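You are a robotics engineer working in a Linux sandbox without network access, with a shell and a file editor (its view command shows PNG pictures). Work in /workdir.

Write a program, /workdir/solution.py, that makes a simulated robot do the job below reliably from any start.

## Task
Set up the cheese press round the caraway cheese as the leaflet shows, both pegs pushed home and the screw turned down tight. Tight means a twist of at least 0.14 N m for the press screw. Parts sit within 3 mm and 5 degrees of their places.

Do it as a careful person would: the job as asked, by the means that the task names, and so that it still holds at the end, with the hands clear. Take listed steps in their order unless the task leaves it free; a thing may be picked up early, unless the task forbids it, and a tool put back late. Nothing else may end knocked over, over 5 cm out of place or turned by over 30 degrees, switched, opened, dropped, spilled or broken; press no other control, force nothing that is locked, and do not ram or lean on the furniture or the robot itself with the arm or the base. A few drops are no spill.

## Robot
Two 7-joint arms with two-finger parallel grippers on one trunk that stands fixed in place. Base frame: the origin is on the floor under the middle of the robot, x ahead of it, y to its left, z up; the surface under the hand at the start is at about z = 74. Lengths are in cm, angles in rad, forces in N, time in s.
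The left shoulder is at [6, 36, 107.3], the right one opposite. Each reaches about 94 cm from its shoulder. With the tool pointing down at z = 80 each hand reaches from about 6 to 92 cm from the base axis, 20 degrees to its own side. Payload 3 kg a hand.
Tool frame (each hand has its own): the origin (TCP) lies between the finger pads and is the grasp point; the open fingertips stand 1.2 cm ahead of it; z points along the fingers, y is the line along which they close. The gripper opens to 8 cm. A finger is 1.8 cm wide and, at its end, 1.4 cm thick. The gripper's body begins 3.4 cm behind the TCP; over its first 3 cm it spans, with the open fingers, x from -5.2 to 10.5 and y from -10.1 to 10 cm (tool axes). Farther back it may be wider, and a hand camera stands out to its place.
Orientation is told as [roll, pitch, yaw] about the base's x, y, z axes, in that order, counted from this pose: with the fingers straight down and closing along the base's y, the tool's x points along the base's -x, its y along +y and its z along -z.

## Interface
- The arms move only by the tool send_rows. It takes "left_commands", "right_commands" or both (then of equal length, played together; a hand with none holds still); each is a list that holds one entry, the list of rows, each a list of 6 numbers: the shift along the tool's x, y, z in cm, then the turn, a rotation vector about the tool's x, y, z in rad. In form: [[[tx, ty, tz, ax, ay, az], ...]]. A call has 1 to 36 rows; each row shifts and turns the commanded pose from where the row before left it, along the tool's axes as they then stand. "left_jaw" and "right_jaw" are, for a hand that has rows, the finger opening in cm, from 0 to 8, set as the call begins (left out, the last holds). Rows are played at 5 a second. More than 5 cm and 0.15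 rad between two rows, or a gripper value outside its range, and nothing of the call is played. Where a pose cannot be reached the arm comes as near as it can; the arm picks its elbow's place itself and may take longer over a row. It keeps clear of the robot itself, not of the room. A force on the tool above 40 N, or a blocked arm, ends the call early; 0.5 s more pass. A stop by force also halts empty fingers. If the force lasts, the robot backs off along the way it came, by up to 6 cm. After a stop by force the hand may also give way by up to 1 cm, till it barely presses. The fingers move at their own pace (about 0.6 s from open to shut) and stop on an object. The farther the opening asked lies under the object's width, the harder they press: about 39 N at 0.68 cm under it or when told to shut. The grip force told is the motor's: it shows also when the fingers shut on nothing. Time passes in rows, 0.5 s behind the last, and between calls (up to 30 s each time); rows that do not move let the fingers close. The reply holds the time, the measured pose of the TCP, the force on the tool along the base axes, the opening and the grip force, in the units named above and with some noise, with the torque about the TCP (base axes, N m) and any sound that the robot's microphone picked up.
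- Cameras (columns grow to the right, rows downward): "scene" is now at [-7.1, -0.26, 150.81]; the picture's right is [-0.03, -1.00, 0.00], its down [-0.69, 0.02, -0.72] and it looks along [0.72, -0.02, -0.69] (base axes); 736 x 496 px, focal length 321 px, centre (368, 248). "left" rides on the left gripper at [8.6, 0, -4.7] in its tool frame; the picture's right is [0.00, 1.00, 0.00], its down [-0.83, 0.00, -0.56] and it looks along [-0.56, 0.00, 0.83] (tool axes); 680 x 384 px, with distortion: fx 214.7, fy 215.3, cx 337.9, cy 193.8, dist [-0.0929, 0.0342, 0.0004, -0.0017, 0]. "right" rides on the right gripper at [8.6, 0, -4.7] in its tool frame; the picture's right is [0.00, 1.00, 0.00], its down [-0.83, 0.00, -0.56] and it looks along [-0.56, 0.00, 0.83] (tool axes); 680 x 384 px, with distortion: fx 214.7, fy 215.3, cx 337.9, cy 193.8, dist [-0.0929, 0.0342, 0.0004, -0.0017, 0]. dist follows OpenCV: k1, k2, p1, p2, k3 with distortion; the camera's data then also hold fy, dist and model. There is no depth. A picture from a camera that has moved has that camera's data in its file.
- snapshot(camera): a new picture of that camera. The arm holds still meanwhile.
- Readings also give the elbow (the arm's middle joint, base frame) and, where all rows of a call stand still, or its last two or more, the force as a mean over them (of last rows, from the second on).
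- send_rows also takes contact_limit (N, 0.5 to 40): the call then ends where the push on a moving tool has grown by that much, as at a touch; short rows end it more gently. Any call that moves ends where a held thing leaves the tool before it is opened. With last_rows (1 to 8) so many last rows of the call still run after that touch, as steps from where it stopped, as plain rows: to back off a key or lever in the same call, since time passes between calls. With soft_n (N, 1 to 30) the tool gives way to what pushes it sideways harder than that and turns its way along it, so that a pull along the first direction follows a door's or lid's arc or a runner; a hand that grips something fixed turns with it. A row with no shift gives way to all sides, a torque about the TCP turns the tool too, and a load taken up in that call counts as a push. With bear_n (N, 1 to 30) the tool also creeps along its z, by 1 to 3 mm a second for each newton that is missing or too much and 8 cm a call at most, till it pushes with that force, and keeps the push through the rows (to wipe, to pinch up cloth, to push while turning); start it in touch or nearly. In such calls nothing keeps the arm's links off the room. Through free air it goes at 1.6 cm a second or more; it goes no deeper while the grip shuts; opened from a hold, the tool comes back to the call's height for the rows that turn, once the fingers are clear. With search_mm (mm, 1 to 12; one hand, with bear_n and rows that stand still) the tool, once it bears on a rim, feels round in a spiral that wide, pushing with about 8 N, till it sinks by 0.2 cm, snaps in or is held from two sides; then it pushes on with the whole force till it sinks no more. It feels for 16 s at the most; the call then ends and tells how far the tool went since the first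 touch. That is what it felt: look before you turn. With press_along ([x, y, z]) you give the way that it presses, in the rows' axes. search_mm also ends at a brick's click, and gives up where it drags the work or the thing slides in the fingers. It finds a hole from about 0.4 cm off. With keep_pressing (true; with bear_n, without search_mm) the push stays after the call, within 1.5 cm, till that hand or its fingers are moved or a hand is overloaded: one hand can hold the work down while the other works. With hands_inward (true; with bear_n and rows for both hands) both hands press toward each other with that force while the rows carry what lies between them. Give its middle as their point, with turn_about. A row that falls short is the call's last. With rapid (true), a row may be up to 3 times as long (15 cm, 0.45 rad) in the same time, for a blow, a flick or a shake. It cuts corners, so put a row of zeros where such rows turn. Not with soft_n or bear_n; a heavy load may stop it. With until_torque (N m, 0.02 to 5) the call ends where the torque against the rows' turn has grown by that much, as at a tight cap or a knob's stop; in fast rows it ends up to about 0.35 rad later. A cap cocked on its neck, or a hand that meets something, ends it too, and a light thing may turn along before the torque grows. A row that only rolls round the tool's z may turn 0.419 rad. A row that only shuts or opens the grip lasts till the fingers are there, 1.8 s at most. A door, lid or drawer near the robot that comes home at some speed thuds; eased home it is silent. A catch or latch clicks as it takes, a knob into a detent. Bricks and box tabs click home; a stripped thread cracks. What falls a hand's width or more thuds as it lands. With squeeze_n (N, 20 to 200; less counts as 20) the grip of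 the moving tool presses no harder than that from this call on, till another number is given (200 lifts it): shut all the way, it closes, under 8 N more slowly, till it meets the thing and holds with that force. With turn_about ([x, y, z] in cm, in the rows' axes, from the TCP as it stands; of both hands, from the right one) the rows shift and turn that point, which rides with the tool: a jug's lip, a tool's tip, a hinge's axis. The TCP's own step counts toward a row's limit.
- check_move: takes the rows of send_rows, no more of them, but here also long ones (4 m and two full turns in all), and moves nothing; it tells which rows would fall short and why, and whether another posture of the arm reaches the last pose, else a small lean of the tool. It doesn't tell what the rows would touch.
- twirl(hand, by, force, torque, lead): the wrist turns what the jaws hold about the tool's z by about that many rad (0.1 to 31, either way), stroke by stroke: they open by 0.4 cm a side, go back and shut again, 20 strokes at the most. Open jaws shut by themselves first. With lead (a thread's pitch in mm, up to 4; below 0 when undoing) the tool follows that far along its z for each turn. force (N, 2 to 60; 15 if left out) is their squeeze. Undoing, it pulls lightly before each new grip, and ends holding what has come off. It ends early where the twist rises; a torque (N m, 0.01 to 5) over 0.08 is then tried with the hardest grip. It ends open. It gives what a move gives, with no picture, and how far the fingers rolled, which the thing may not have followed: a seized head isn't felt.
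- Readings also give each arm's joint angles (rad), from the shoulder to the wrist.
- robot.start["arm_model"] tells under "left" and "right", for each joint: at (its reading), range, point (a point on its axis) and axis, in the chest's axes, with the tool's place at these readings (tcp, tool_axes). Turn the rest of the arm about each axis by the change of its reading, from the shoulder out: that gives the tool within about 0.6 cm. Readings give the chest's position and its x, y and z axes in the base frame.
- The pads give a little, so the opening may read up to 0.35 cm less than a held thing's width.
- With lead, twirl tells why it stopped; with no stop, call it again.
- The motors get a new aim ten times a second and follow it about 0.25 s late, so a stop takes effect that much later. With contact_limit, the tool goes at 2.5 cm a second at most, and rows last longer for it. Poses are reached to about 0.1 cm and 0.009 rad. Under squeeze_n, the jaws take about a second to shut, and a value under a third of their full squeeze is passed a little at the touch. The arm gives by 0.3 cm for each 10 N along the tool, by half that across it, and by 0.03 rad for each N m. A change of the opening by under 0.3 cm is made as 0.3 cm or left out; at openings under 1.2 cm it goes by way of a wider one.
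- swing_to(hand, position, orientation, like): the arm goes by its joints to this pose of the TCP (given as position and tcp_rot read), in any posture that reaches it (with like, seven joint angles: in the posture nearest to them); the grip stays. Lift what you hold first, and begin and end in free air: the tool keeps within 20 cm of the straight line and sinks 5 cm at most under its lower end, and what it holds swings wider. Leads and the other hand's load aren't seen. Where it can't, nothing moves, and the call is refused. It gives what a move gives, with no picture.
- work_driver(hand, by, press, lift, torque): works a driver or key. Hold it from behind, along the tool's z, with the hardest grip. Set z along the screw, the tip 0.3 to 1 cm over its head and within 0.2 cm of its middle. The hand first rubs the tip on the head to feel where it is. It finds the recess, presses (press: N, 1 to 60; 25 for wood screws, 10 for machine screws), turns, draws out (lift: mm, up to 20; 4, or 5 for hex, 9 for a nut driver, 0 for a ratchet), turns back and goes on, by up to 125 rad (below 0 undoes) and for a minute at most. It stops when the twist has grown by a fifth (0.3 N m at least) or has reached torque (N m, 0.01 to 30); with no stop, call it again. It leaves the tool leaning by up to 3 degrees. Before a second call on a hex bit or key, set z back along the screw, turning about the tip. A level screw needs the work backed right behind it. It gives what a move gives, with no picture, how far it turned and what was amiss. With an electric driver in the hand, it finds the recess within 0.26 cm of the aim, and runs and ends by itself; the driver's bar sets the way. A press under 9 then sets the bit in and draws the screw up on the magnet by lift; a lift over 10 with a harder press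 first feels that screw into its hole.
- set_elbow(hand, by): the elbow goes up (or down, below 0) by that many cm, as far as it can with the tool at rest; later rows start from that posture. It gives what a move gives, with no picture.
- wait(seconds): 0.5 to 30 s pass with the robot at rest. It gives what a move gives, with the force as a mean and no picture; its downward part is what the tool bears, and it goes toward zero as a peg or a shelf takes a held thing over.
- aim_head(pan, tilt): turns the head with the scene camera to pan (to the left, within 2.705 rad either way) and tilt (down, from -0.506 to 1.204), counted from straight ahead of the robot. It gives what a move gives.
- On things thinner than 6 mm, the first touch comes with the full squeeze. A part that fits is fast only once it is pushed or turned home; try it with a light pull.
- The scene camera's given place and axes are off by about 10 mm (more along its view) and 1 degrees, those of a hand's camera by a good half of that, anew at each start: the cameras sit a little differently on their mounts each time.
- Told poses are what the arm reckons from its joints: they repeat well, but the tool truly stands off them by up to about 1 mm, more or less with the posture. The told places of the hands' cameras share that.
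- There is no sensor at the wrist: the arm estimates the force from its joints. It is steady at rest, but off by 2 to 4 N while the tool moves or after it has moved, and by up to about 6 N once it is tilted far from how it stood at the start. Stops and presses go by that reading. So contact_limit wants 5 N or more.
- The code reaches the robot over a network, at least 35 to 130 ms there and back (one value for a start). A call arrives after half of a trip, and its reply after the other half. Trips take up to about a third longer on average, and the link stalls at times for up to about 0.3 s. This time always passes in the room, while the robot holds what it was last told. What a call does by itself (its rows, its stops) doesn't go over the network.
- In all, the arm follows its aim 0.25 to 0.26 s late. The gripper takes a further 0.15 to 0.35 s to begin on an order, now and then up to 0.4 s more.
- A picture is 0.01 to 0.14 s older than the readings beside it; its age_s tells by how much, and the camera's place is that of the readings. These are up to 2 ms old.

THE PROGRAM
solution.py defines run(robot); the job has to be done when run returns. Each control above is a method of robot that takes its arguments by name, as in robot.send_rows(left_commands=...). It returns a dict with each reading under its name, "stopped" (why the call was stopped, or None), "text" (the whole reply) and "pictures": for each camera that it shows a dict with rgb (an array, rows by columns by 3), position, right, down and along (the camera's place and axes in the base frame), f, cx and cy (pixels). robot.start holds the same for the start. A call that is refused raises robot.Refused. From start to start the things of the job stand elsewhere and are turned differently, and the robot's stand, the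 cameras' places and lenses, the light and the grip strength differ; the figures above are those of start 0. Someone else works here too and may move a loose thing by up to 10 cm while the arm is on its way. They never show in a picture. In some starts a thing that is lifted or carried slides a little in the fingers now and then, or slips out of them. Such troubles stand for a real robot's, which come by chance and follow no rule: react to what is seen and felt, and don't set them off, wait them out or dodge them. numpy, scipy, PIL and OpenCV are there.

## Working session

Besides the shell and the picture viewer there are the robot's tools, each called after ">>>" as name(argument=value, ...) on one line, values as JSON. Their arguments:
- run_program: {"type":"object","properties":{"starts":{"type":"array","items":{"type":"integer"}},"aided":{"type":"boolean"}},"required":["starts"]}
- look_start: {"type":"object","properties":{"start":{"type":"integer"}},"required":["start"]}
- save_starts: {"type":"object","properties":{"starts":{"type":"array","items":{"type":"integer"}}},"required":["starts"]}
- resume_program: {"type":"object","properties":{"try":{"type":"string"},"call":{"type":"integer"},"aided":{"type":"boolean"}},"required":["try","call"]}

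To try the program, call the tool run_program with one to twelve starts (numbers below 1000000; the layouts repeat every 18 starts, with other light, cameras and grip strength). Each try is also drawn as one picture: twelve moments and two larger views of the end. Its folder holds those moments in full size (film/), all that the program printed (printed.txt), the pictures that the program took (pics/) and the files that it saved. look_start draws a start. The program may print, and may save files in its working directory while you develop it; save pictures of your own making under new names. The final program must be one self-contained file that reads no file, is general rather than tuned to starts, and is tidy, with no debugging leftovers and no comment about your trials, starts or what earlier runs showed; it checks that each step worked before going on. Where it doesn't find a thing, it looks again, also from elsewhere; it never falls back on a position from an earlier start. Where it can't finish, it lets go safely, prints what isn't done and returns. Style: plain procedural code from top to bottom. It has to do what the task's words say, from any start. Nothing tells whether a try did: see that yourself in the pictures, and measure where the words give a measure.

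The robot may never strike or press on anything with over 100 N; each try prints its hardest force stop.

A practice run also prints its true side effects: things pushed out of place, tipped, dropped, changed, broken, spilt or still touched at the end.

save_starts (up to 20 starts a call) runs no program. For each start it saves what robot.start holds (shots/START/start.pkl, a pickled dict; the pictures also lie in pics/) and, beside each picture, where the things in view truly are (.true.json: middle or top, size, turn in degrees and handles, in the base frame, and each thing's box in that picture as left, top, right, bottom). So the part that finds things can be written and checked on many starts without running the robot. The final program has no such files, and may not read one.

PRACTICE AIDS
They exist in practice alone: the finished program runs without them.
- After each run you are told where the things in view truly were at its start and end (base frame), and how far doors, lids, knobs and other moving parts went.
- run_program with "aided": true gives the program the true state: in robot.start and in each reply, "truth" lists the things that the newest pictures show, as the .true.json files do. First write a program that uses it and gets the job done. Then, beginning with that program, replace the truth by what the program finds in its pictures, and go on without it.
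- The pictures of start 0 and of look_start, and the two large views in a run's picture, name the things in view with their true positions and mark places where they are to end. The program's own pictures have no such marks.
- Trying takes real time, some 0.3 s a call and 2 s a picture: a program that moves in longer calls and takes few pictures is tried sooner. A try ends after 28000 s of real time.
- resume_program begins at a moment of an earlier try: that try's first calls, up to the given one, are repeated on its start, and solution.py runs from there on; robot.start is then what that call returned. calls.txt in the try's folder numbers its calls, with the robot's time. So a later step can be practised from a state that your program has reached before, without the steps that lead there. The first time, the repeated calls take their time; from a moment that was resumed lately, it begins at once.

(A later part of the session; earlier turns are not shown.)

```bash
cd /workdir && cat src/30_vision.py src/35_search.py
```

```text
# ---------------------------------------------------------------- pictures and edges


def make_view(hand, picture):
    image = cv2.GaussianBlur(picture["rgb"].astype(np.float32), (0, 0), 0.7)
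    return Record(hand=hand, tool=tool(hand), fingers=fingers_at(tool(hand), opening(hand)), image=image,
                  focal=np.array([picture["f"], picture["fy"]]), centre=np.array([picture["cx"], picture["cy"]]),
                  dist=picture["dist"], colours=None)


def camera(view):
    return view.tool @ arms.mount[view.hand]


def project(view, points):
    """Pixels of points given in the camera's own frame."""
    x, y = np.clip(points[:, :2] / np.maximum(points[:, 2:], 1e-3), -4, 4).T
    k1, k2, p1, p2, k3 = view.dist
    r2 = x * x + y * y
    gain = 1 + r2 * (k1 + r2 * (k2 + r2 * k3))
    return view.centre + view.focal * np.c_[x * gain + 2 * p1 * x * y + p2 * (r2 + 2 * x * x),
                                            y * gain + p1 * (r2 + 2 * y * y) + 2 * p2 * x * y]


def in_picture(view, pixels):
    return np.all((pixels > 3) & (pixels < np.array(view.image.shape[1::-1]) - 4), axis=1)


def hidden(eye, points, bodies, slack):
    """Which points lie behind or inside one of the bodies, each a (shape, pose) shrunk by slack."""
    covered = np.zeros(len(points), bool)
    for shape, T in bodies:
        local = place(inv(T), points)
        rays = place(inv(T), eye) - local
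        nearest = np.clip(((shape.middle - local) * rays).sum(1) / (rays * rays).sum(1), 0, 1)
        near = np.flatnonzero(norm(local + nearest[:, None] * rays - shape.middle, axis=1) < shape.radius - slack)
        for planes in shape.planes if len(near) else ():
            depth = local[near] @ planes[:, :3].T + planes[:, 3] + slack
            rate = rays[near] @ planes[:, :3].T + 1e-9
            enter = np.where(rate < 0, -depth / rate, 0).max(1, initial=0)
            leave = np.where(rate > 0, -depth / rate, 1).min(1, initial=1)
            covered[near] |= enter < leave
    return covered


def in_sight(view, points, bodies):
    """Which points are in the picture with neither the fingers nor one of the bodies before them."""
    T = camera(view)
    local = place(inv(T), points)
    seen = in_picture(view, project(view, local)) & (local[:, 2] > 2)
    seen[seen] = ~(hidden(T[:3, 3], points[seen], bodies, 0.04) | hidden(T[:3, 3], points[seen], view.fingers, -0.15))
    return seen


def sample(image, pixels):
    pixels = pixels.astype(np.float32)
    return cv2.remap(image, pixels[..., 0], pixels[..., 1], cv2.INTER_LINEAR, borderMode=cv2.BORDER_REPLICATE)


def match_edges(view, shape, T, others, sweep, reach):
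    """Pair the visible edge samples with edges in the picture: shifted by up to sweep pixels as a whole,
    and then by up to reach pixels each."""
    to_camera = inv(camera(view)) @ T
    sight = unit(inv(to_camera)[:3, 3] - shape.points)
    f1, f2 = (shape.n1 * sight).sum(1), (shape.n2 * sight).sum(1)
    index = np.flatnonzero(np.where(shape.sharp, np.maximum(f1, f2) > 0.3, f1 * f2 < 0))
    index = index[in_sight(view, place(T, shape.points[index]), [(shape, T), *others])]
    if len(index) < 5:
        return None
    points = shape.points[index]
    pixels = project(view, place(to_camera, points))
    along = project(view, place(to_camera, points + shape.along[index])) - pixels
    length = np.minimum(norm(along, axis=1), 4)
    along = unit(along)
    normals = along[:, ::-1] * [1, -1]

    offsets = np.arange(-sweep - reach - 1.5, sweep + reach + 1.6, 0.5)
    line = pixels[:, None] + offsets[:, None] * normals[:, None]
    profile = sum(sample(view.image, line + k * along[:, None]) for k in (-1, 0, 1)) / 3
    slope = norm(profile[:, 2:] - profile[:, :-2], axis=2)
    rows, offsets = np.arange(len(points)), offsets[1:-1]

    shifts = np.mgrid[-sweep:sweep + 1, -sweep:sweep + 1].reshape(2, -1).T
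    shifts = shifts[norm(shifts, axis=1) <= sweep]
    votes = np.sqrt(slope)[rows, np.round(2 * (shifts @ normals.T - offsets[0])).astype(int)] @ length
    expected = normals @ shifts[np.argmax(votes * (1 - 0.1 * norm(shifts, axis=1) / (sweep + 1)))]

    away = (offsets[1:-1] - expected[:, None]) / reach
    peak = (slope[:, 1:-1] >= slope[:, :-2]) & (slope[:, 1:-1] >= slope[:, 2:]) & (np.abs(away) <= 1)
    merit = peak * np.sqrt(slope[:, 1:-1]) * np.exp(-0.8 * away ** 2)
    best = merit.argmax(1) + 1
    before, top, after = slope[rows, best - 1], slope[rows, best], slope[rows, best + 1]
    offset = offsets[best] + 0.25 * np.clip((before - after) / np.minimum(before - 2 * top + after, -1e-6), -2, 2)
    return Record(view=view, points=points, normals=normals, found=pixels + offset[:, None] * normals, offset=offset,
                  length=length, strength=np.clip((top - 3) / 12, 0, 1) * (merit.max(1) > 0),
                  blur=np.maximum(1, 14 / place(to_camera, points)[:, 2]))


def fit_pose(shape, T, views, others, spread, stages, mount_spread=0.0, centre=None):
    """The pose near T that suits the edges in the views. With a mount_spread the cameras' mounts are fitted too.

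    The spread tells how far the pose may be off along and about the axes of centre, a frame that rides on the shape."""
    centre = frame(shape.middle) if centre is None else centre
    prior = [T @ centre, MOUNT, MOUNT] if mount_spread else [T @ centre]
    stiffness = np.r_[np.asarray(spread, float), np.tile(mount_spread * np.repeat([1, 0.02], 3), len(prior) - 1)] ** -2.0
    for sweep, reach in stages:
        matches = [m for m in (match_edges(v, shape, T, others, sweep, reach) for v in views) if m]
        for scale in (sweep + reach, reach, reach / 2, reach / 3):
            now = [T @ centre, *(arms.mount[hand] for hand in HANDS)]
            H = np.diag(stiffness)
            g = stiffness * np.concatenate([untwist(inv(a) @ b) for a, b in zip(prior, now)])
            for m in matches:
                to_camera = inv(camera(m.view)) @ T
                local = place(to_camera, m.points)
                pixels = project(m.view, local)
                misfit = ((pixels - m.found) * m.normals).sum(1)
                rate = np.array([((project(m.view, local + 1e-3 * e) - pixels) * m.normals).sum(1)
                                 for e in (X, Y, Z)]).T / 1e-3
                own = rate @ (to_camera @ centre)[:3, :3]
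                J = np.hstack([own, np.cross(place(inv(centre), m.points), own)]
                              + [np.c_[-rate, np.cross(rate, local)] * (hand == m.view.hand)
                                 for hand in HANDS[:len(prior) - 1]])
                weight = 0.05 * m.strength * m.length / (1 + (misfit / scale) ** 2)
                H += J.T @ (J * weight[:, None])
                g += J.T @ (weight * misfit)
            step = -np.linalg.solve(H, g).reshape(-1, 6)
            T = T @ centre @ twist(step[0]) @ inv(centre)
            for hand, d in zip(HANDS, step[1:]):
                arms.mount[hand] = arms.mount[hand] @ twist(d)
    return T


# ---------------------------------------------------------------- colours and the search for parts


def tones(rgb):
    return np.log(np.asarray(rgb, np.float32) + 8) @ np.array([[20, 0, 0.8], [-20, -20, 0.8], [0, 20, 0.8]], np.float32)


def colours(view):
    """For each pixel, how surely it is wood, white or red, and whether it is clear of the fingers."""
    if view.colours is None:
        pixels = tones(view.image * arms.balance[view.hand])
        apart = np.dstack([np.min([((pixels - t) ** 2).sum(2) for t in tones(group)], axis=0) for group in PALETTE])
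        share = np.exp(apart.min(2, keepdims=True) - apart)
        view.colours = np.dstack([share[..., :3] / share.sum(2, keepdims=True), np.ones_like(share[..., 0])])
        for shape, T in view.fingers:
            outline = cv2.convexHull(project(view, place(inv(camera(view)) @ T, shape.corners)).astype(np.int32))
            cv2.fillConvexPoly(view.colours, outline, (0, 0, 0, 0))
    return view.colours


def colour_field(views, low, high):
    """For each cell of the space between low and high, the share of the views that see each colour there."""
    cells = np.mgrid[tuple(slice(a, b, CELL) for a, b in zip(low, high))].astype(np.float32)
    points = cells.reshape(3, -1).T
    total = np.zeros((len(points), 4), np.float32)
    for view in views:
        local = place(inv(camera(view)), points)
        pixels = project(view, local)
        seen = np.flatnonzero(in_picture(view, pixels) & (local[:, 2] > 2))
        u, v = (pixels[seen] + 0.5).astype(int).T
        total[seen] += colours(view)[v, u] * (30 / norm(local[seen], axis=1, keepdims=True)) ** 4
    share = total[:, :3] / (total[:, 3:] + 0.03)
    return Record(low=np.array(low), points=points, share=share, size=cells.shape[1:])


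def solid(bodies):
    """The bodies but for the fixtures, whose holes and hollows are not modelled."""
    return [body for body in bodies if body[0] is not FIXTURES]


def guesses(kind, field, others, count):
    """Poses at which the kind's shape fills a patch of its colour, found by random search and hill climbing."""
    share = field.share[:, kind.colour] ** 2
    unclaimed, seeds = share.copy(), np.flatnonzero(share > 0.1)
    unclaimed[seeds[within(field.points[seeds], solid(others), 0.15)]] = 0
    chance = unclaimed[seeds] ** 2 * within(field.points[seeds] - 1.8 * Z, others, 0)
    if not chance.any():
        return []
    random = np.random.default_rng(1)

    def read(values, probes, R, t, beyond):
        cells = (t[:, None] + (probes - kind.middle) @ R.transpose(0, 2, 1) - field.low) / CELL
        return map_coordinates(values.reshape(field.size), cells.reshape(-1, 3).T, order=1,
                               mode=beyond).reshape(len(t), -1)

    def score(R, t):
        sideways = (1 - (R[:, 2] @ kind.outward.T) ** 2) ** 2
        return (read(unclaimed, kind.core, R, t, "constant").mean(1)
                - 0.7 * np.average(read(share, kind.halo, R, t, "nearest"), 1, sideways))

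    def shaken(R, spread):
        return Rotation.from_rotvec(random.normal(size=(len(R), 3)) * spread).as_matrix() @ R

    rests = np.array([rest[:3, :3] for rest in kind.rests])
    R = shaken(rests[random.integers(len(rests), size=10000)], [0, 0, 9])
    core = (kind.core - kind.middle) @ R.transpose(0, 2, 1)
    low_points = core[np.arange(len(R)), (core[..., 2] + 1.5 * random.normal(size=core.shape[:2])).argmin(1)]
    t = field.points[random.choice(seeds, len(R), p=chance / chance.sum())] - low_points
    order = np.argsort(-score(R, t))
    best = order[np.sort(np.unique(np.round(t[order] / 1.5), axis=0, return_index=True)[1])][:150]
    R, t = R[best], t[best]
    value = score(R, t)
    for stride in np.geomspace(0.9, 0.1, 120):
        new_R = shaken(R, stride / kind.shape.radius * np.array([kind.sway, kind.sway, 1.5]))
        new_t = t + stride * random.normal(size=t.shape) * 0.6
        new_value = score(new_R, new_t)
        better = new_value > value
        R[better], t[better], value[better] = new_R[better], new_t[better], new_value[better]
    found = []
    for i in np.argsort(-value):
        T = frame(t[i], R[i]) @ frame(-kind.middle)
        crowded = sum(norm(place(U, kind.middle) - t[i]) < 4 for U in found) >= 3
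        if value[i] > 0.4 * value.max() and not crowded and all(apart(kind, T, U) > 1.2 for U in found):
            found.append(T)
    return found[:count]


def apart(kind, T, U):
    """How far the corners of a part lie apart at two poses, at most."""
    corners = kind.shape.corners
    return min(norm(place(T @ S, corners) - place(U, corners), axis=1).max() for S in kind.turns)


def evidence(kind, T, views, others):
    """How many pixels of a part's edges the views should show and the share that they do show,
    how much of the part is in sight, and how its colour suits."""
    agreed = seen = coloured = bare = 0.0
    core = place(T, kind.core)
    for view in views:
        match = match_edges(view, kind.shape, T, others, 0, 2.5)
        inside = core[in_sight(view, core, others)]
        if match and len(inside):
            u, v = (project(view, place(inv(camera(view)), inside)) + 0.5).astype(int).T
            seen, bare = seen + match.length.sum(), bare + len(inside) / len(core) / len(views)
            agreed += match.length @ (match.strength * np.exp(-0.5 * (match.offset / match.blur) ** 2))
            coloured += match.length.sum() * colours(view)[v, u, kind.colour].mean()
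    return Record(seen=seen, bare=bare, edges=agreed / max(seen, 1), colour=coloured / max(seen, 1))


def support(kind, T, views, others):
    """How well the views bear out a part at this pose, from 0 to 1."""
    found, overlap = evidence(kind, T, views, others), within(place(T, kind.core), solid(others), 0).mean()
    return found.edges * found.colour * min(found.bare / 0.5, 1) * np.clip(2.2 - 3.5 * overlap, 0, 1)


def nearest_views(views, point, count=6):
    return sorted(views, key=lambda view: norm(camera(view)[:3, 3] - point))[:count]


def tried(kind, T, views, others):
    near = nearest_views(views, place(T, kind.middle))
    T = fit_pose(kind.shape, T, near, others, kind.spread, [(6, 3), (2, 3), (0, 2)])
    return Record(pose=T, support=support(kind, T, near, others))


def refitted(kind, T, views, others):
    """Fit a part whose pose is nearly known, and judge it by its edges alone."""
    T = fit_pose(kind.shape, T, views, others, 0.15 * kind.spread, [(5, 3), (1, 3), (0, 2)])
    return Record(pose=T, support=evidence(kind, T, views, others).edges)


def best_of(results):
    return max(results, key=lambda result: result.support, default=Record(pose=None, support=0.0))


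def levelled(kind, T):
    """The pose turned about the part's middle into the nearest way that it can lie."""
    middle, ups = place(T, kind.middle), [(T @ S @ inv(rest))[:3, 2] for rest in kind.rests for S in kind.turns]
    up = max(ups, key=lambda up: up[2])
    return frame(middle) @ turn(unit(np.cross(up, Z)), angle_between(up, Z)) @ frame(-middle) @ T


def polished(kind, T, views, others):
    """Fit from this pose, and from those that are easily taken for it, till nothing better turns up."""
    best, before = tried(kind, T, views, others), -1
    while best.support > before + 0.03:
        before = best.support
        starts = [best.pose @ like for like in kind.likes] + [shift(z=z) @ best.pose for z in (-1.3, -0.6, 0.6)]
        if apart(kind, level := levelled(kind, best.pose), best.pose) > 0.3:
            starts += [shift(z=z) @ level for z in (-0.5, 0, 0.7, 1.4)]
        best = best_of([best] + [tried(kind, T, views, others) for T in starts])
    return best


def search(kind, field, views, others):
    """The best supported pose of a part of this kind."""
    found = [tried(kind, T, views, others) for T in guesses(kind, field, others, 7)]
    found.sort(key=lambda result: -result.support)
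    return best_of([polished(kind, result.pose, views, others) for result in found[:3]
                    if result.support > 0.6 * found[0].support])
```

```bash
cd /workdir && cat src/40_motion.py src/45_plan.py src/50_look.py
```

```text
# ---------------------------------------------------------------- arms


def call(control, **arguments):
    try:
        reply = getattr(arms.robot, control)(**arguments)
    except arms.robot.Refused as refusal:
        raise Mishap(f"{control} was refused: {refusal}") from refusal
    if "left_position" in reply:
        arms.reading = reply
    return reply


def tool(hand):
    rotation = Rotation.from_euler("xyz", arms.reading[hand + "_tcp_rot"]).as_matrix()
    return frame(arms.reading[hand + "_position"], rotation) @ DOWN


def opening(hand):
    return arms.reading[hand + "_width"]


def wrist_axes(hand, position, pointing):
    """The two directions across the tool: in the arm's plane, and out of it."""
    outward = unit(np.cross(pointing, np.cross(Z, position - FLANGE * pointing - SHOULDER[hand])))
    return outward, np.cross(pointing, outward)


def posed(hand, position, pointing, spin):
    """The tool pose whose wrist stands turned by spin from the arm's plane."""
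    outward, across = wrist_axes(hand, position, pointing)
    x = np.sin(spin) * across - np.cos(spin) * outward
    return frame(position, np.c_[x, np.cross(pointing, x), pointing])


def spin_of(hand, T):
    outward, across = wrist_axes(hand, T[..., :3, 3], T[..., :3, 2])
    spin = np.arctan2(dot(T[..., :3, 0], across), -dot(T[..., :3, 0], outward))
    return MID_SPIN[hand] + wrap(spin - MID_SPIN[hand])


def posture(hand, T):
    """For one pose or many, with the elbow up: the stretch that the arm has left, the forearm's roll,
    and by how much that roll adds to the wrist's spin."""
    position, pointing = T[..., :3, 3], T[..., :3, 2]
    outward, across = wrist_axes(hand, position, pointing)
    offset = outward
    for _ in range(3):
        wrist = position - FLANGE * pointing - WRIST_OFFSET * offset - SHOULDER[hand]
        span, level = norm(wrist, axis=-1, keepdims=True), unit(wrist * [1, 1, 0])
        bend = np.arccos(np.clip((span ** 2 + FOREARM ** 2 - UPPER_ARM ** 2) / (2 * span * FOREARM), -1, 1))
        pitch = np.arcsin(wrist[..., 2:] / span) - bend - FOREARM_CRANK
        hinge = unit(np.cross(pointing, np.cos(pitch) * level + np.sin(pitch) * Z))
        offset = np.cross(hinge, pointing)
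    return (UPPER_ARM + FOREARM - span[..., 0], np.arccos(np.clip(dot(hinge, np.cross(level, Z)), -1, 1)),
            np.arctan2(dot(offset, across), dot(offset, outward)))


def stretch_left(hand, T):
    return posture(hand, T)[0]


def reach_margin(hand, T):
    """Room to the arm's limits, for one pose or many: cm of stretch, or tenths of a radian at the wrist."""
    (stretch, forearm_roll, added), spin = posture(hand, T), spin_of(hand, T) - MID_SPIN[hand]
    return np.min([stretch, 10 * (2.45 - forearm_roll), *(10 * (HALF_SPIN - abs(spin + a)) for a in (0, added))], axis=0)


def within_reach(hand, T):
    while stretch_left(hand, T) < 1.0:
        T = frame(0.5 * unit(SHOULDER[hand] - T[:3, 3])) @ T
    return T


def path(hand, a, b, step):
    """Poses from a (left out) to b, turning the way that the wrist allows."""
    spins = spin_of(hand, a), spin_of(hand, b)

    def at(t):
        blend = a + t * (b - a)
        return posed(hand, blend[:3, 3], unit(blend[:3, 2]), spins[0] + t * (spins[1] - spins[0]))

    swing = max(norm(untwist(inv(at(t)) @ at(t + 0.1))[3:]) for t in np.arange(10) / 10)
    count = max(1, int(np.ceil(max(norm(b[:3, 3] - a[:3, 3]) / step, 10 * swing / 0.13))))
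    return [at((i + 1) / count) for i in range(count)]


def rows_through(poses):
    return [untwist(inv(a) @ b).tolist() for a, b in zip(poses, poses[1:])]


def send(hand, rows, jaw=None, **options):
    if jaw is not None:
        options[hand + "_jaw"] = float(np.clip(jaw, 0, 8))
    for first in range(0, len(rows), 36):
        reply = call("send_rows", **{hand + "_commands": [rows[first:first + 36]]}, **options)
        if reply["stopped"]:
            break
    return reply


def move(hand, *goals, step=3.0, **options):
    """Go in straight lines through the goals. True if nothing stopped the hand."""
    poses = [tool(hand)]
    for goal in goals:
        poses += path(hand, poses[-1], goal, step)
    return not send(hand, rows_through(poses), **options)["stopped"]


def go(hand, *goals, **options):
    if not move(hand, *goals, **options):
        raise Mishap(f"the {hand} hand was stopped: {arms.reading['stopped']}")
    if norm(tool(hand)[:3, 3] - goals[-1][:3, 3]) > 0.7:
        raise Mishap(f"the {hand} hand fell short")


def set_jaws(hand, width, **options):
    send(hand, [[0.0] * 6] * 2, width, **options)


# ---------------------------------------------------------------- choosing grips

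STAND_OFF, LIFT = 6.0, 4 * Z
world = Record(bench=None, base=None, things=[], steps=[], hold=None)


def body(thing):
    return thing.kind.shape, thing.pose


def bodies(but=None):
    known = [body(thing) for thing in world.things if thing is not but and thing.pose is not None]
    return [(shape, world.bench) for shape in (BOARD, FIXTURES, TABLE)] + known


def press_parts(but=None):
    return [world.base] + [step.thing for step in world.steps if step.begun and step.thing is not but]


def make_stop(thing, grips, pose, way_out, variants=PLAIN):
    """A pose at which the part is to be taken or left, with the cost of each hand, grip and variant there."""
    turns, skews, extras = map(np.array, zip(*[(S @ spin, *rest) for S in thing.kind.turns for spin, *rest in variants]))
    tools = pose @ turns @ np.array([grip.pose for grip in grips])[:, None] @ skews
    lowest = (tools[..., 2, :3] @ np.array([grip.outline.T for grip in grips])).min(2) + tools[..., 2, 3]
    tilt = np.arccos(np.clip(-tools[..., 2, 2], -1, 1))
    passed = (tools, tools @ shift(z=-STAND_OFF), frame(way_out) @ tools)
    reach = np.array([np.min([reach_margin(hand, T) for T in passed], axis=0) for hand in HANDS])
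    possible = (reach > 0.5) & (tilt < 1.4) & (lowest > place(world.bench, -1.1 * Z)[2])
    aside = np.array([abs(tools[..., 1, 3] - SHOULDER[hand][1]) for hand in HANDS])
    cost = tilt ** 2 + 1 / np.maximum(reach, 0.5) + 0.005 * aside + extras
    return Record(way_out=way_out, tools=tools, checked=np.zeros(tilt.shape, bool), cost=np.where(possible, cost, np.inf))


def room_for(thing, T, width, way_out):
    """How near the hand comes to other things on its ways to and from T."""
    room, standing = 1.0, bodies(thing)
    for U in [T @ shift(z=-back) for back in (0, 2, 4, STAND_OFF)] + [frame(way_out * k) @ T for k in (0.4, 1)]:
        if room > 0.1:
            room = min(gap(fingers_at(U, width), standing, room), gap([(PALM, U)], standing) - 0.3)
    return room


def out_of_sight(thing, grip, T):
    """The share of the held part that other things hide from the camera, with the tool at T."""
    return hidden(place(T, MOUNT[:3, 3]), place(T @ inv(grip.pose), thing.kind.core), bodies(thing), -0.3).mean()


def best_carry(thing, grips, own_cost, start, end):
    """The cheapest way to take the part at one stop and leave it at another."""
    while True:
        total = own_cost + start.cost.min(2) + end.cost.min(2)
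        h, g = np.unravel_index(total.argmin(), total.shape)
        chosen = [(stop, stop.cost[h, g].argmin()) for stop in (start, end)]
        unchecked = [(stop, v) for stop, v in chosen if not stop.checked[g, v]]
        if np.isinf(total[h, g]) or not unchecked:
            take, leave = (stop.tools[g, v] for stop, v in chosen)
            return Record(cost=total[h, g], hand=HANDS[h], grip=grips[g], take=inv(thing.pose) @ take,
                          goal=leave @ inv(grips[g].pose), way_out=end.way_out)
        for stop, v in unchecked:
            room = room_for(thing, stop.tools[g, v], grips[g].width + PLAYS[-1], stop.way_out)
            unseen = out_of_sight(thing, grips[g], frame(stop.way_out) @ stop.tools[g, v])
            stop.cost[:, g, v] += 0.1 / room + 3 * unseen if room > 0.1 else np.inf
            stop.checked[g, v] = True


def free_spot(thing):
    """A spot on the table, before the work board, where the part can be put down."""
    spots = [place(world.bench, (-24, y, -1.2)) for y in (-8, 4, -20, 16)]
    return max(spots, key=lambda p: min(14, *(norm(T[:2, 3] - p[:2]) for _, T in bodies(thing))))


def rest_stops(thing, grips):
    """The ways to lay the part on the free spot."""
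    spot, stops = free_spot(thing), []
    for rest, yaw in product(thing.kind.steady, np.arange(12) * np.pi / 6):
        T = turn(Z, yaw) @ rest @ frame(-thing.kind.middle)
        stops.append(make_stop(thing, grips, frame(spot - Z * place(T, thing.kind.shape.corners)[:, 2].min()) @ T, 2 * Z))
    return stops


def blindness(grip):
    """The cost of a poor view of the part's lower end, which has to be aimed."""
    eye = grip.pose @ MOUNT
    if angle_between(-eye[:3, 3], eye[:3, 2]) > 0.68:
        return 4.0
    return 0.04 / max(np.sin(angle_between(eye[:3, 3], Z)) ** 4, 0.01)


def plan_carry(thing, way_up, goal, way_out):
    """The first carry on the cheapest way to the goal: straight there, or by way of one or two rests on the table."""
    grips = thing.kind.grips
    plain = np.array([grip.cost + sum(np.exp(-norm(grip.pose - T)) for T in thing.failed) for grip in grips])
    aimed = plain + [blindness(grip) for grip in grips]
    start = make_stop(thing, grips, thing.pose, way_up, thing.kind.takings)
    end = make_stop(thing, grips, goal, way_out, thing.kind.leavings)
    routes = [[best_carry(thing, grips, aimed, start, end)]]
    if routes[0][0].cost > 3.3:
        legs = [(rest, best_carry(thing, grips, plain, start, rest), best_carry(thing, grips, aimed, rest, end))
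                for rest in rest_stops(thing, grips)]
        routes += [[first, last] for _, first, last in legs]
        if all(np.isinf(carry.cost + route[0].cost) for route in routes for carry in route[-1:]):
            routes += [[first, best_carry(thing, grips, plain, a, b), last] for (a, first, _), (b, _, last)
                       in product(legs, legs) if np.isfinite(first.cost + last.cost)]
    route = min(routes, key=lambda route: sum(carry.cost + 0.5 for carry in route))
    route[0].final, route[0].route = len(route) == 1, route
    return route[0] if all(np.isfinite(carry.cost) for carry in route) else None


# ---------------------------------------------------------------- getting about and looking

TABLE_TOP = 74.0
SURE = 0.5
ROUND = [(-1.1, 0.5), (0, 0.25), (1.1, 0.5), (0, 0.9)]


def travel(hand, goal, jaw=None, hold=None):
    """Go up, across and down to the goal, as low as clears everything. The other hand is parked first."""
    other = HANDS[hand == "left"]
    if goal is not PARKED[hand] and norm(tool(other) - PARKED[other]) > 1:
        travel(other, PARKED[other])
    start, width, standing = tool(hand), max(opening(hand), jaw or 0), bodies(hold and hold.thing)

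    def clear(T):
        return gap(hand_at(T, width) + ([(hold.thing.kind.shape, T @ hold.pose)] if hold else []), standing) >= 1.5

    for height in np.arange(min(start[2, 3], goal[2, 3]), TABLE_TOP + 45, 1.5):
        up, over = (T if T[2, 3] >= height else within_reach(hand, shift(z=height - T[2, 3]) @ T) for T in (start, goal))
        if all(clear(T) for T in [up, over, *path(hand, up, over, 2.0)]):
            break
    if up is not start:
        go(hand, up, step=2.0)
    go(hand, over, jaw=jaw)
    if abs(arms.reading[hand + "_joint angles"][2]) > 0.5:
        call("set_elbow", hand=hand, by=30)
    if over is not goal:
        go(hand, goal, step=0.5, contact_limit=10)


def snapshot(hand):
    return make_view(hand, call("snapshot", camera=hand)["pictures"][hand])


def look(hand, target, ways, nearest=25):
    """Pictures of a point. Each way is an angle round it, counted from the arm's side, and a lean from straight above."""
    views = []
    for round_by, lean in ways:
        aim = frame(target) @ turn(Z, heading(target - SHOULDER[hand]) + round_by) @ turn(Y, -lean) @ DOWN
        for back in range(nearest, 45, 2):
            T = within_reach(hand, aim @ turn(Z, np.pi / 2) @ shift(z=-back) @ inv(MOUNT))
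            if reach_margin(hand, T) > 0 and gap(hand_at(T, 8), bodies(), 3) >= 3:
                travel(hand, T, jaw=8)
                views.append(snapshot(hand))
                break
    return views


def nearer_hand(point):
    return min(HANDS, key=lambda hand: norm(point - SHOULDER[hand]))


def find_base(views):
    """The base, standing on the work board with its low step toward the robot. Also fits the cameras' mounts."""
    kind, board_top = KINDS["base"], TABLE_TOP + 1.2
    field = colour_field(views, (35, -45, board_top - 0.7), (95, 45, board_top + 6.3))
    found = []
    for guess in guesses(kind, field, [(TABLE, shift(65, 0, board_top + 0.8))], 7):
        middle, yaw = place(guess, kind.middle), np.arctan(np.tan(heading(guess[:3, 0])))
        for x, y in ((0, 0), (2, 0), (-2, 0), (0, 2), (0, -2)):
            arms.mount = {hand: MOUNT for hand in HANDS}
            T = shift(middle[0] + x, middle[1] + y, board_top) @ turn(Z, yaw) @ shift(*-kind.middle[:2])
            T = fit_pose(BASE, T, views, [(FIXTURES, T)], (2, 2, 0.5, 0.0005, 0.0005, 0.2),
                         [(14, 3), (8, 3), (3, 3), (0, 2), (0, 2)], mount_spread=0.6)
            found.append(Record(pose=T, mount=arms.mount, support=support(kind, T, views, [(FIXTURES, T)])))
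            if found[-1].support < 0.2 or found[-1].support > 0.75:
                break
    best = best_of(found)
    if best.support < 0.3:
        return False
    arms.mount, world.bench, world.base.pose = best.mount, best.pose, best.pose
    return True


def balance_colours(views):
    for hand in HANDS:
        wood = place(world.base.pose, KINDS["base"].core)
        seen = [sample(view.image, project(view, place(inv(camera(view)), wood))[None])[0][in_sight(view, wood, [])]
                for view in views if view.hand == hand]
        arms.balance[hand] = BASE_COLOUR / np.median(np.vstack(seen), axis=0)
    for view in views:
        view.colours = None


def look_all_over():
    views = []
    for hand in HANDS:
        views += look(hand, place(world.bench, (-2, 0, 3)), ROUND[::-1])
        views += look(hand, place(world.bench, (1, 24 * SIDE[hand], 3)), ROUND[:3], 27)
    return views


def find_loose_things(views):
    """Search the views for the leaflet, which leans away from the work board, and for all that is not in the press."""
    low = world.bench[:3, 3] + (-35, -52, -1.2)
    field, strip = colour_field(views, low, low + (57, 104, 16)), colour_field(views, low + 44 * X, low + (65, 104, 1.2))
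    loose = [thing for thing in world.things if thing not in press_parts()]
    for thing in loose:
        thing.pose = None
    for thing in loose:
        result = search(thing.kind, strip if thing.name == "leaflet" else field, views, bodies())
        thing.pose, thing.sure = result.pose, result.support > SURE
        if thing.name == "leaflet" and result.pose is not None and result.pose[:3, 0] @ world.bench[:3, 0] < 0:
            thing.pose = result.pose @ turn(Z, np.pi)


def survey():
    """Find the base from afar, look all over the work board with both hands, and find the parts in those pictures."""
    views = []
    for hand in HANDS:
        go(hand, shift(z=3) @ tool(hand), PARKED[hand], jaw=8)
    for x, y in ((45, 12), (55, 22), (35, 4)):
        for hand in HANDS:
            go(hand, shift(x, y * SIDE[hand], TABLE_TOP + 30) @ DOWN)
            views.append(snapshot(hand))
            go(hand, PARKED[hand])
        if find_base(views):
            break
    else:
        raise Stuck("the base of the press is not to be seen")
    views += look_all_over()
    if not find_base([view for view in views if norm(camera(view)[1, 3] - world.bench[1, 3]) < 20]):
        raise Stuck("the base of the press is not where it seemed to be")
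    balance_colours(views)
    find_loose_things(views)


def find(thing):
    """Look for a part anew: round the place where it was last, and then all over the table."""
    places = [place(world.bench, (x, y, 2)) for x in (-20, 4) for y in (-30, 0, 30)]
    if thing.pose is not None:
        last = place(thing.pose, thing.kind.middle)
        places = [last, *sorted(places, key=lambda point: norm(point - last))]
    others = bodies(thing)
    for point in places:
        views = look(nearer_hand(point), point, ROUND)
        field = colour_field(views, (*point[:2] - 20, world.bench[2, 3] - 1.2), (*point[:2] + 20, world.bench[2, 3] + 19))
        found = [search(thing.kind, field, views, others)]
        if thing.pose is not None:
            found.append(polished(thing.kind, thing.pose, views, others))
        best = best_of(found)
        if best.support > 0.3 and norm(place(best.pose, thing.kind.middle) - point) > 5:
            point = place(best.pose, thing.kind.middle)
            best = polished(thing.kind, best.pose, look(nearer_hand(point), point, ROUND), others)
        if best.support > 0.9 * SURE:
            if thing.pose is None or apart(thing.kind, best.pose, thing.pose) > 1:
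                thing.failed = []
            thing.pose, thing.sure = best.pose, True
            return
    raise Mishap(f"the {thing.name} is not to be seen")
```

```bash
cd /workdir && cat src/60_handle.py src/70_job.py src/80_screw.py src/90_run.py
```

```text
# ---------------------------------------------------------------- handling a part

TOUCH = 6.0
HELD_SPREAD = (0.5, 0.05, 0.5, 0.02, 0.2, 0.02)
SLIDES = ([shift(x=a) for a in (-1, -0.4, 0.4, 1)] + [shift(z=a) for a in (-0.4, 0.4, 0.9)]
          + [turn(Y, a) for a in (-0.3, -0.12, 0.12, 0.3)] + [turn(axis, a) for axis in (X, Z) for a in (-0.1, 0.1)])


def widest_opening(thing, T, width):
    """The opening about a part that leaves the fingers most room."""
    rooms = [min(room_for(thing, T, width + play, 0 * Z), 0.3) for play in PLAYS]
    return width + next(play for play, room in zip(PLAYS, rooms) if room > max(rooms) - 0.03)


def confirm(thing, hand):
    """Measure the part from where the hand is, and make sure that it is still in its place."""
    views, others = [snapshot(hand)], bodies(thing)
    T = fit_pose(thing.kind.shape, thing.pose, views, others, 0.15 * thing.kind.spread, [(6, 3), (2, 3), (0, 2)])
    needed = SURE if len(thing.failed) < 2 else 0.6 * SURE
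    if support(thing.kind, T, views, others) < needed or apart(thing.kind, T, thing.pose) > 0.8:
        raise Mishap(f"the {thing.name} is not where it was")
    thing.pose = T


def approach(thing, carry):
    T = thing.pose @ carry.take
    travel(carry.hand, T @ shift(z=-STAND_OFF), widest_opening(thing, T, carry.grip.width))


def grasp(thing, carry):
    """Take the part as planned, from the end of the approach."""
    hand, width, T = carry.hand, carry.grip.width, thing.pose @ carry.take
    move(hand, T @ shift(z=-3.5), T, step=0.5, contact_limit=TOUCH)
    if norm(tool(hand)[:3, 3] - T[:3, 3]) > 0.35:
        raise Mishap(f"the fingers met something on their way to the {thing.name}")
    set_jaws(hand, 0, squeeze_n=20 if thing.kind.colour == WHITE else 200)
    if abs(opening(hand) - width + 0.1) > 0.5:
        raise Mishap(f"the fingers did not close on the {thing.name}")
    world.hold = Record(hand=hand, thing=thing, pose=inv(carry.grip.pose), width=opening(hand))
    return world.hold


def still_held(hold):
    return opening(hold.hand) > hold.width - 0.7


def measure_hold(hold):
    """See how the part lies in the fingers. The result is the picture."""
    view, kind, others = snapshot(hold.hand), hold.thing.kind, bodies(hold.thing)
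    if not still_held(hold):
        raise Mishap(f"the {hold.thing.name} slipped out")
    if evidence(kind, view.tool @ hold.pose, [view], others).seen < 20:
        return view

    def fitted(start):
        T = fit_pose(kind.shape, view.tool @ start, [view], others, HELD_SPREAD, [(6, 4), (2, 3), (0, 2)], centre=inv(start))
        return Record(pose=inv(view.tool) @ T, support=evidence(kind, T, [view], others).edges)

    best = fitted(hold.pose)
    while (other := best_of([fitted(slide @ best.pose) for slide in SLIDES])).support > best.support + 0.04:
        best = other
    if best.support < 0.8 * SURE:
        raise Mishap(f"the {hold.thing.name} can't be made out in the fingers")
    hold.pose = best.pose
    return view


def drift(view, thing, T):
    """The small step from where the press is thought to be to where this picture shows it. The thing is at T."""
    press, others = joined([body(part) for part in press_parts(thing)]), [(FIXTURES, world.bench), (thing.kind.shape, T)]
    return fit_pose(press, SAME, [view], others, (0.08, 0.08, 0.08, 0.003, 0.003, 0.003), [(2, 3), (0, 2), (0, 2)])


def line_up(hold, goal, way_out):
    """Bring the part exactly before its goal. The result is the tool's pose with the part at the goal."""
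    for _ in range(4):
        view = measure_hold(hold)
        T = drift(view, hold.thing, view.tool @ hold.pose) @ goal @ inv(hold.pose)
        ends = hold.thing.kind.shape.corners
        error = norm(place(frame(way_out) @ T @ hold.pose, ends) - place(view.tool @ hold.pose, ends), axis=1).max()
        if error < 0.3:
            break
        go(hold.hand, frame(way_out) @ T, step=0.5, contact_limit=10)
    return T


def push(hand, T, axis, force=TOUCH):
    """Go along the axis to the pose and a little beyond, till the part bears. The result is how far it stays short."""
    short = (tool(hand) - T)[:3, 3] @ axis
    move(hand, frame((short - 0.2) * axis) @ T, frame(-0.25 * axis) @ T, step=0.25, contact_limit=force)
    return (tool(hand) - T)[:3, 3] @ axis


def insert(hold, goal, way_out):
    """Lower the held part into its seat, aiming anew and feeling for the hole where it catches."""
    hand, axis = hold.hand, unit(way_out)
    for attempt in range(4):
        T = line_up(hold, goal, way_out)
        short = push(hand, T, axis)
        if short > 0.25 and attempt and still_held(hold):
            send(hand, [[0.0] * 6] * 3, bear_n=10, search_mm=3, press_along=(-axis @ T[:3, :3]).tolist())
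            T = frame((T - tool(hand))[:3, 3] @ axis * axis) @ tool(hand)
            short = push(hand, T, axis, 10)
        if not still_held(hold):
            raise Mishap(f"the {hold.thing.name} slipped out")
        if short <= 0.25:
            return
        go(hand, frame(way_out - short * axis) @ tool(hand), step=0.5)
    raise Mishap(f"the {hold.thing.name} does not go in")


def hole_of(post, hold, axis):
    """Where the post's hole is, though the held peg may be pushing it away along the axis."""
    view = snapshot(hold.hand)
    others = [*bodies(post), (hold.thing.kind.shape, view.tool @ hold.pose)]
    fits = [refitted(post.kind, frame(-pushed * axis) @ post.pose, [view], others) for pushed in np.arange(-0.15, 1.1, 0.15)]
    best = best_of(fits)
    return place(best.pose if best.support > SURE else post.pose, HOLE)


def thread_peg(hold, goal, way_out, post):
    """Slide the held peg into the post, a little low, so that the crossbar guides it.

    The press would tip before a catch could be felt, so the post is watched instead."""
    hand, axis = hold.hand, unit(way_out)
    across = np.cross(Z, axis)
    for low in (0.1, 0.25, -0.05, 0.4):
        T, hole = line_up(hold, goal, way_out), hole_of(post, hold, axis)
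        T = frame((hole - place(T, hold.pose[:3, 3])) @ across * across - low * Z) @ T
        go(hand, frame(way_out) @ T, step=0.25)
        for short in (3.85, 3.3, 2.7, 2.1, 1.5):
            go(hand, frame(short * axis) @ T, step=0.25)
            if (hole - hole_of(post, hold, axis)) @ axis > 0.35:
                break
        else:
            go(hand, frame(-0.2 * axis) @ T, step=0.25)
            return
        go(hand, frame(way_out) @ T, step=0.25)
    raise Mishap("the peg does not go in")


def release(hold):
    hand, thing, world.hold = hold.hand, hold.thing, None
    thing.pose = tool(hand) @ hold.pose
    set_jaws(hand, widest_opening(thing, tool(hand), hold.width + 0.1))
    move(hand, tool(hand) @ shift(z=-STAND_OFF), step=0.5, contact_limit=10)


# ---------------------------------------------------------------- the leaflet's steps

POINTING_BACK = turn(Y, -np.pi / 2)


def make_steps():
    """Each step has a part, its seat in the base's frame, how deep it goes in, and the points that guide it."""
    def step(name, seat, depth, *guides):
        return Record(name=name, seat=seat, depth=depth, guides=guides, thing=None, begun=False)

    left, right = (step("post", shift(0, y, 2.7), 2.5) for y in (8, -8))
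    bar = step("crossbar", shift(z=11.8), 3.7, (left, HOLE), (right, HOLE))
    return [step("cup", shift(-6.73, 0, 1.62), 0.5), step("drain board", shift(z=5.2), 0.8), left, right,
            step("cheese", shift(z=6.4), 0.2), step("pressing board", shift(z=9.8), 5.7, (left, HOLE), (right, HOLE)), bar,
            step("peg", shift(2.6, 8, 14.05) @ POINTING_BACK, 4.4, (left, HOLE)),
            step("peg", shift(2.6, -8, 14.05) @ POINTING_BACK, 4.4, (right, HOLE)),
            step("screw", shift(z=12.2) @ turn(Z, np.pi / 2), 1.4, (bar, BORE))]


def seat_of(step):
    """Where the step's part belongs, given how the parts that guide it stand."""
    base = world.base.pose
    if not step.guides:
        return base @ step.seat
    errors = np.array([place(inv(base) @ guide.thing.pose, point) - place(guide.seat, point) for guide, point in step.guides])
    return base @ shift(*errors.mean(0)[:2]) @ turn(Z, (errors[-1, 0] - errors[0, 0]) / 16) @ step.seat


def misfit(step):
    """How the part lies off its seat: across the way in, along it, and in angle."""
    kind, T = step.thing.kind, inv(seat_of(step)) @ step.thing.pose
    offset = place(T, kind.shape.middle) - min((place(S, kind.shape.middle) for S in kind.turns),
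                                               key=lambda p: norm(p - place(T, kind.shape.middle)))
    spin = 0 if kind.turns is ALL_ROUND else min(angle_between((T @ S)[:3, 0], X) for S in kind.turns)
    return norm(offset[:2]), offset[2], max(spin, angle_between(T[:3, 2], Z))


def seated(step):
    if step.thing is None or not step.thing.sure:
        return False
    across, along, angle = misfit(step)
    return (across < 0.25 and abs(along) < (0.2 if step.name == "peg" else 0.27)
            and angle < (0.15 if step.name == "screw" else 0.065))


def near_seat(step, most_across, most_angle):
    across, along, angle = misfit(step)
    return across < most_across and angle < most_angle and -0.5 < along < step.depth


def inspect(hand, steps):
    """Look at the press from three sides and measure anew its frame and the parts of these steps."""
    top = max(place(thing.pose, thing.kind.middle)[2] for thing in press_parts())
    target = np.r_[world.base.pose[:2, 3], top] - X
    ahead = heading(world.base.pose[:3, 0]) - heading(target - SHOULDER[hand])
    views = look(hand, target, [(ahead + a, lean) for a, lean in ((-0.8, 0.7), (0, 1.0), (0.8, 0.7))], 19)
    world.base.pose = refitted(world.base.kind, world.base.pose, views, bodies(world.base)).pose
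    for step in world.steps:
        if step in steps or step.begun and step.name in ("post", "crossbar"):
            thing, seat, others = step.thing, seat_of(step), bodies(step.thing)
            home = refitted(thing.kind, seat, views, others)
            starts = [thing.pose, *(seat @ shift(z=out) for out in np.arange(0.4, step.depth, 0.4))]
            other = best_of([refitted(thing.kind, T, views, others) for T in starts if home.support < 0.9])
            best = other if other.support > home.support + 0.08 else home
            thing.pose, thing.sure = best.pose, best.support > 0.9 * SURE


def set_down(hold):
    """Lay a held part on the table."""
    hand, thing = hold.hand, hold.thing
    stops = rest_stops(thing, [Record(pose=inv(hold.pose), width=hold.width, outline=PALM.corners)])
    options = sorted((option for stop in stops for option in zip(stop.cost[HANDS.index(hand), 0], stop.tools[0])),
                     key=lambda option: option[0])
    roomy = (T for cost, T in options if np.isfinite(cost) and room_for(thing, T, hold.width + PLAYS[-1], 2 * Z) > 0.05)
    as_held = frame(free_spot(thing) + 13 * Z, tool(hand)[:3, :3])
    with suppress(Mishap):
        travel(hand, shift(z=2) @ next(roomy, as_held), hold=hold)
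    move(hand, shift(z=TABLE_TOP - tool(hand)[2, 3]) @ tool(hand), step=0.3, contact_limit=TOUCH)
    release(hold)


def recover():
    """After a mishap: put down what is held, and draw back."""
    hold, world.hold = world.hold, None
    if hold and still_held(hold):
        set_down(hold)
    elif hold:
        hold.thing.pose = tool(hold.hand) @ hold.pose
    for hand in HANDS:
        if gap(hand_at(tool(hand), opening(hand)), bodies()) < 1.5:
            set_jaws(hand, max(opening(hand) + 0.6, 2))
            move(hand, tool(hand) @ shift(z=-4), step=0.5, contact_limit=10)


def plan(thing, way_up, goal, way_out):
    carry = plan_carry(thing, way_up, goal, way_out)
    if carry is None:
        raise Mishap(f"there is no way to grip the {thing.name}")
    return carry


def push_home(step):
    """Straighten a part that stands in its seat, and push it in. The result is the hand that did it."""
    thing, seat = step.thing, seat_of(step)
    along = max(misfit(step)[1], 0)
    thing.pose = seat @ shift(z=along)
    carry = plan(thing, 0 * Z, seat, 0 * Z)
    approach(thing, carry)
    seat = drift(snapshot(carry.hand), thing, thing.pose) @ seat
    thing.pose = seat @ shift(z=along)
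    hold = grasp(thing, carry)
    world.hold = None
    push(hold.hand, seat @ carry.take, seat[:3, 2])
    release(hold)
    return hold.hand


def carry_over(step):
    """Take the step's part to its seat, or to a rest on the way there. The result is the hand that did it."""
    thing, seat = step.thing, seat_of(step)
    way_out = (step.depth + 0.7) * seat[:3, 2]
    way_up = way_out if near_seat(step, 1.5, 0.6) else LIFT
    carry = plan(thing, way_up, seat, way_out)
    thing.failed.append(carry.grip.pose)
    approach(thing, carry)
    confirm(thing, carry.hand)
    hold, step.begun = grasp(thing, carry), False
    go(hold.hand, frame(way_up) @ tool(hold.hand), step=0.7)
    measure_hold(hold)
    travel(hold.hand, frame(carry.way_out) @ carry.goal @ inv(hold.pose), hold=hold)
    if step.name == "peg" and carry.final:
        thread_peg(hold, carry.goal, way_out, step.guides[0][0].thing)
    else:
        insert(hold, carry.goal, carry.way_out)
    release(hold)
    thing.failed.pop()
    step.begun, thing.sure = carry.final, False
    return hold.hand


def advance(step):
    """Bring the step's part nearer to its seat. True if it is there."""
    thing = step.thing
    if not thing.sure and step.begun:
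        inspect(nearer_hand(place(thing.pose, thing.kind.middle)), [step])
    if not thing.sure:
        find(thing)
    if seated(step):
        return True
    for guide, _ in step.guides:
        if not near_seat(guide, 0.7, 0.2):
            complete(guide)
    hand = push_home(step) if near_seat(step, 0.5 if step.name == "peg" else 0.3, 0.15) else carry_over(step)
    if step.begun:
        inspect(hand, [step])
    return False


def complete(step):
    """Do one step of the leaflet, unless it is done."""
    if step.thing is None:
        taken = [other.thing for other in world.steps]
        spare = [thing for thing in world.things if thing.name == step.name and thing not in taken]
        step.thing = max(spare, key=lambda thing: -np.inf if thing.pose is None else thing.pose[1, 3])
    mishaps, lost = 0, False
    for _ in range(11):
        try:
            if lost:
                lost = False
                find_loose_things(look_all_over())
            if advance(step):
                step.begun = True
                return
        except Mishap as mishap:
            print(f"{step.name}: {mishap}")
            mishaps += 1
            step.thing.sure, lost = False, mishaps % 3 == 0
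            recover()
    raise Stuck(f"the {step.name} could not be fitted")


# ---------------------------------------------------------------- turning the screw

HANDLE_GRIP, HANDLE_CLEAR, MOST_SPIN = shift(z=4.7) @ DOWN, 6.2, 2.6
PITCH, THREAD_ANGLE, LAST_BIT = 0.2, 12 * np.pi, 0.5
TIGHT_TWIST, FRAME_GIVE = 0.55, 0.08


def wrist_twist(hand):
    return arms.reading[hand + "_wrist_torque"][2]


def roll(hand, angle, row, **options):
    count = int(np.ceil(abs(angle) / row))
    return send(hand, [[0, 0, 0, 0, 0, angle / count]] * count, **options)


def spin_room(hand):
    """How far the wrist can still roll, back and on."""
    return spin_of(hand, tool(hand)) - MID_SPIN[hand] + np.array([-MOST_SPIN, MOST_SPIN])


def handle_pose(step, hand, direction):
    """Of the two grips on the screw's handle, the one that leaves the wrist more room to turn it."""
    options = [seat_of(step) @ S @ HANDLE_GRIP for S in HALF_TURN]
    return max((T for T in options if abs(spin_of(hand, T) - MID_SPIN[hand]) < MOST_SPIN),
               key=lambda T: np.sign(direction) * spin_of(hand, T))


def over_screw(step, hand, direction):
    travel(hand, handle_pose(step, hand, direction) @ shift(z=-STAND_OFF), HANDLE_CLEAR)
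    return drift(snapshot(hand), step.thing, step.thing.pose)


def take_handle(hand, T, depth):
    """Grip the handle and bear down on it: otherwise the posts rock, and that shakes the pegs out."""
    back = spin_of(hand, tool(hand)) - spin_of(hand, T)
    if abs(back) > 0.2:
        roll(hand, back, 0.35)
    go(hand, T, step=0.5, contact_limit=10)
    set_jaws(hand, 0, squeeze_n=200)
    if abs(opening(hand) - 1.3) > 0.4:
        raise Mishap("the fingers did not close on the screw's handle")
    spin = spin_of(hand, tool(hand))
    send(hand, [[0, 0, depth / 3, 0, 0, 0]] * 3)
    return spin


def leave_handle(step, hand, spin):
    """Let go, and note how far the screw has gone since the wrist stood at this spin."""
    turned = spin - spin_of(hand, tool(hand))
    step.seat = step.seat @ shift(z=-turned * PITCH / (2 * np.pi)) @ turn(Z, -turned)
    step.thing.pose, step.angle_left = seat_of(step), step.angle_left - turned
    set_jaws(hand, HANDLE_CLEAR)


def wind(step, hand):
    """Turn the screw, stroke by stroke, till only the last bit is left. The result is the wrist's twist after each."""
    aim, twists, stopped = over_screw(step, hand, step.angle_left - LAST_BIT), [], False
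    while abs(angle := step.angle_left - LAST_BIT) > 0.1 and not stopped:
        spin = take_handle(hand, aim @ handle_pose(step, hand, angle), 0.5)
        stroke = np.clip(angle, *np.clip(spin_room(hand), -np.pi, np.pi))
        stopped = roll(hand, stroke, abs(stroke) / 9.5, until_torque=0.8)["stopped"]
        twists.append(wrist_twist(hand))
        leave_handle(step, hand, spin)
    move(hand, tool(hand) @ shift(z=-STAND_OFF), step=0.5, contact_limit=10)
    return twists


def nip_up(step, hand, idle):
    """Turn the screw in small steps till the wrist's twist is well over the idle one. True if it came to that.

    The frame twists with it, and is eased back before the fingers open."""
    aim, tight = over_screw(step, hand, 1), False
    for _ in range(4):
        spin = take_handle(hand, aim @ handle_pose(step, hand, 1), 1.0)
        while not tight and spin_room(hand)[1] > 0:
            roll(hand, 0.02, 0.01)
            tight = wrist_twist(hand) - idle > TIGHT_TWIST or opening(hand) > 1.6
        roll(hand, -FRAME_GIVE, 0.01)
        send(hand, [[0, 0, -0.1, 0, 0, 0]] * 5)
        leave_handle(step, hand, spin)
        if tight:
            step.angle_left = 0.0
            break
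    move(hand, tool(hand) @ shift(z=-STAND_OFF), step=0.5, contact_limit=10)
    return tight


def tighten(step):
    """Run the screw down, see to the pegs, and tighten it; slacken it again if a peg has moved. True if it is tight."""
    pegs = [other for other in world.steps if other.name == "peg"]
    hand = max(HANDS, key=lambda hand: stretch_left(hand, seat_of(step) @ HANDLE_GRIP))
    step.angle_left, idle, tight = THREAD_ANGLE, [], False
    for _ in range(5):
        try:
            tight = False
            idle += wind(step, hand)
            inspect(hand, [*pegs, step])
            high = misfit(step)[1]
            if step.thing.sure and high > 0.3:
                step.seat = step.seat @ shift(z=high)
                step.angle_left += np.pi * int(2 * high / PITCH - 1)
                raise Mishap("the thread has not taken")
            for peg in pegs:
                complete(peg)
            tight = nip_up(step, hand, np.median(idle))
            inspect(hand, world.steps)
            if tight and all(seated(peg) for peg in pegs):
                break
        except Mishap as mishap:
            print(f"screw: {mishap}")
            recover()
    for peg in pegs:
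        complete(peg)
    return tight


def run(robot):
    arms.robot, arms.reading = robot, robot.start
    arms.balance = {hand: 1.0 for hand in HANDS}
    arms.mount = {hand: MOUNT for hand in HANDS}
    world.things = [Record(name=name, kind=KINDS[name], pose=None, sure=False, failed=[])
                    for name in ("base", "leaflet", "pressing board", "crossbar", "drain board", "cheese",
                                 "post", "post", "cup", "screw", "peg", "peg")]
    world.base, world.steps, world.bench, world.hold = world.things[0], make_steps(), None, None
    tight = False
    try:
        survey()
        for step in world.steps:
            complete(step)
        tight = tighten(world.steps[-1])
    except (Mishap, Stuck) as reason:
        print(f"Giving up: {reason}.")
    if world.bench is not None:
        recover()
        for hand in HANDS:
            with suppress(Mishap):
                travel(hand, PARKED[hand])
    undone = [f"{step.name} not in place" for step in world.steps if not seated(step)] + ["screw not tight"] * (not tight)
    print("Not done: " + ", ".join(undone) + "." if undone else "The press is set up and tight.")
```

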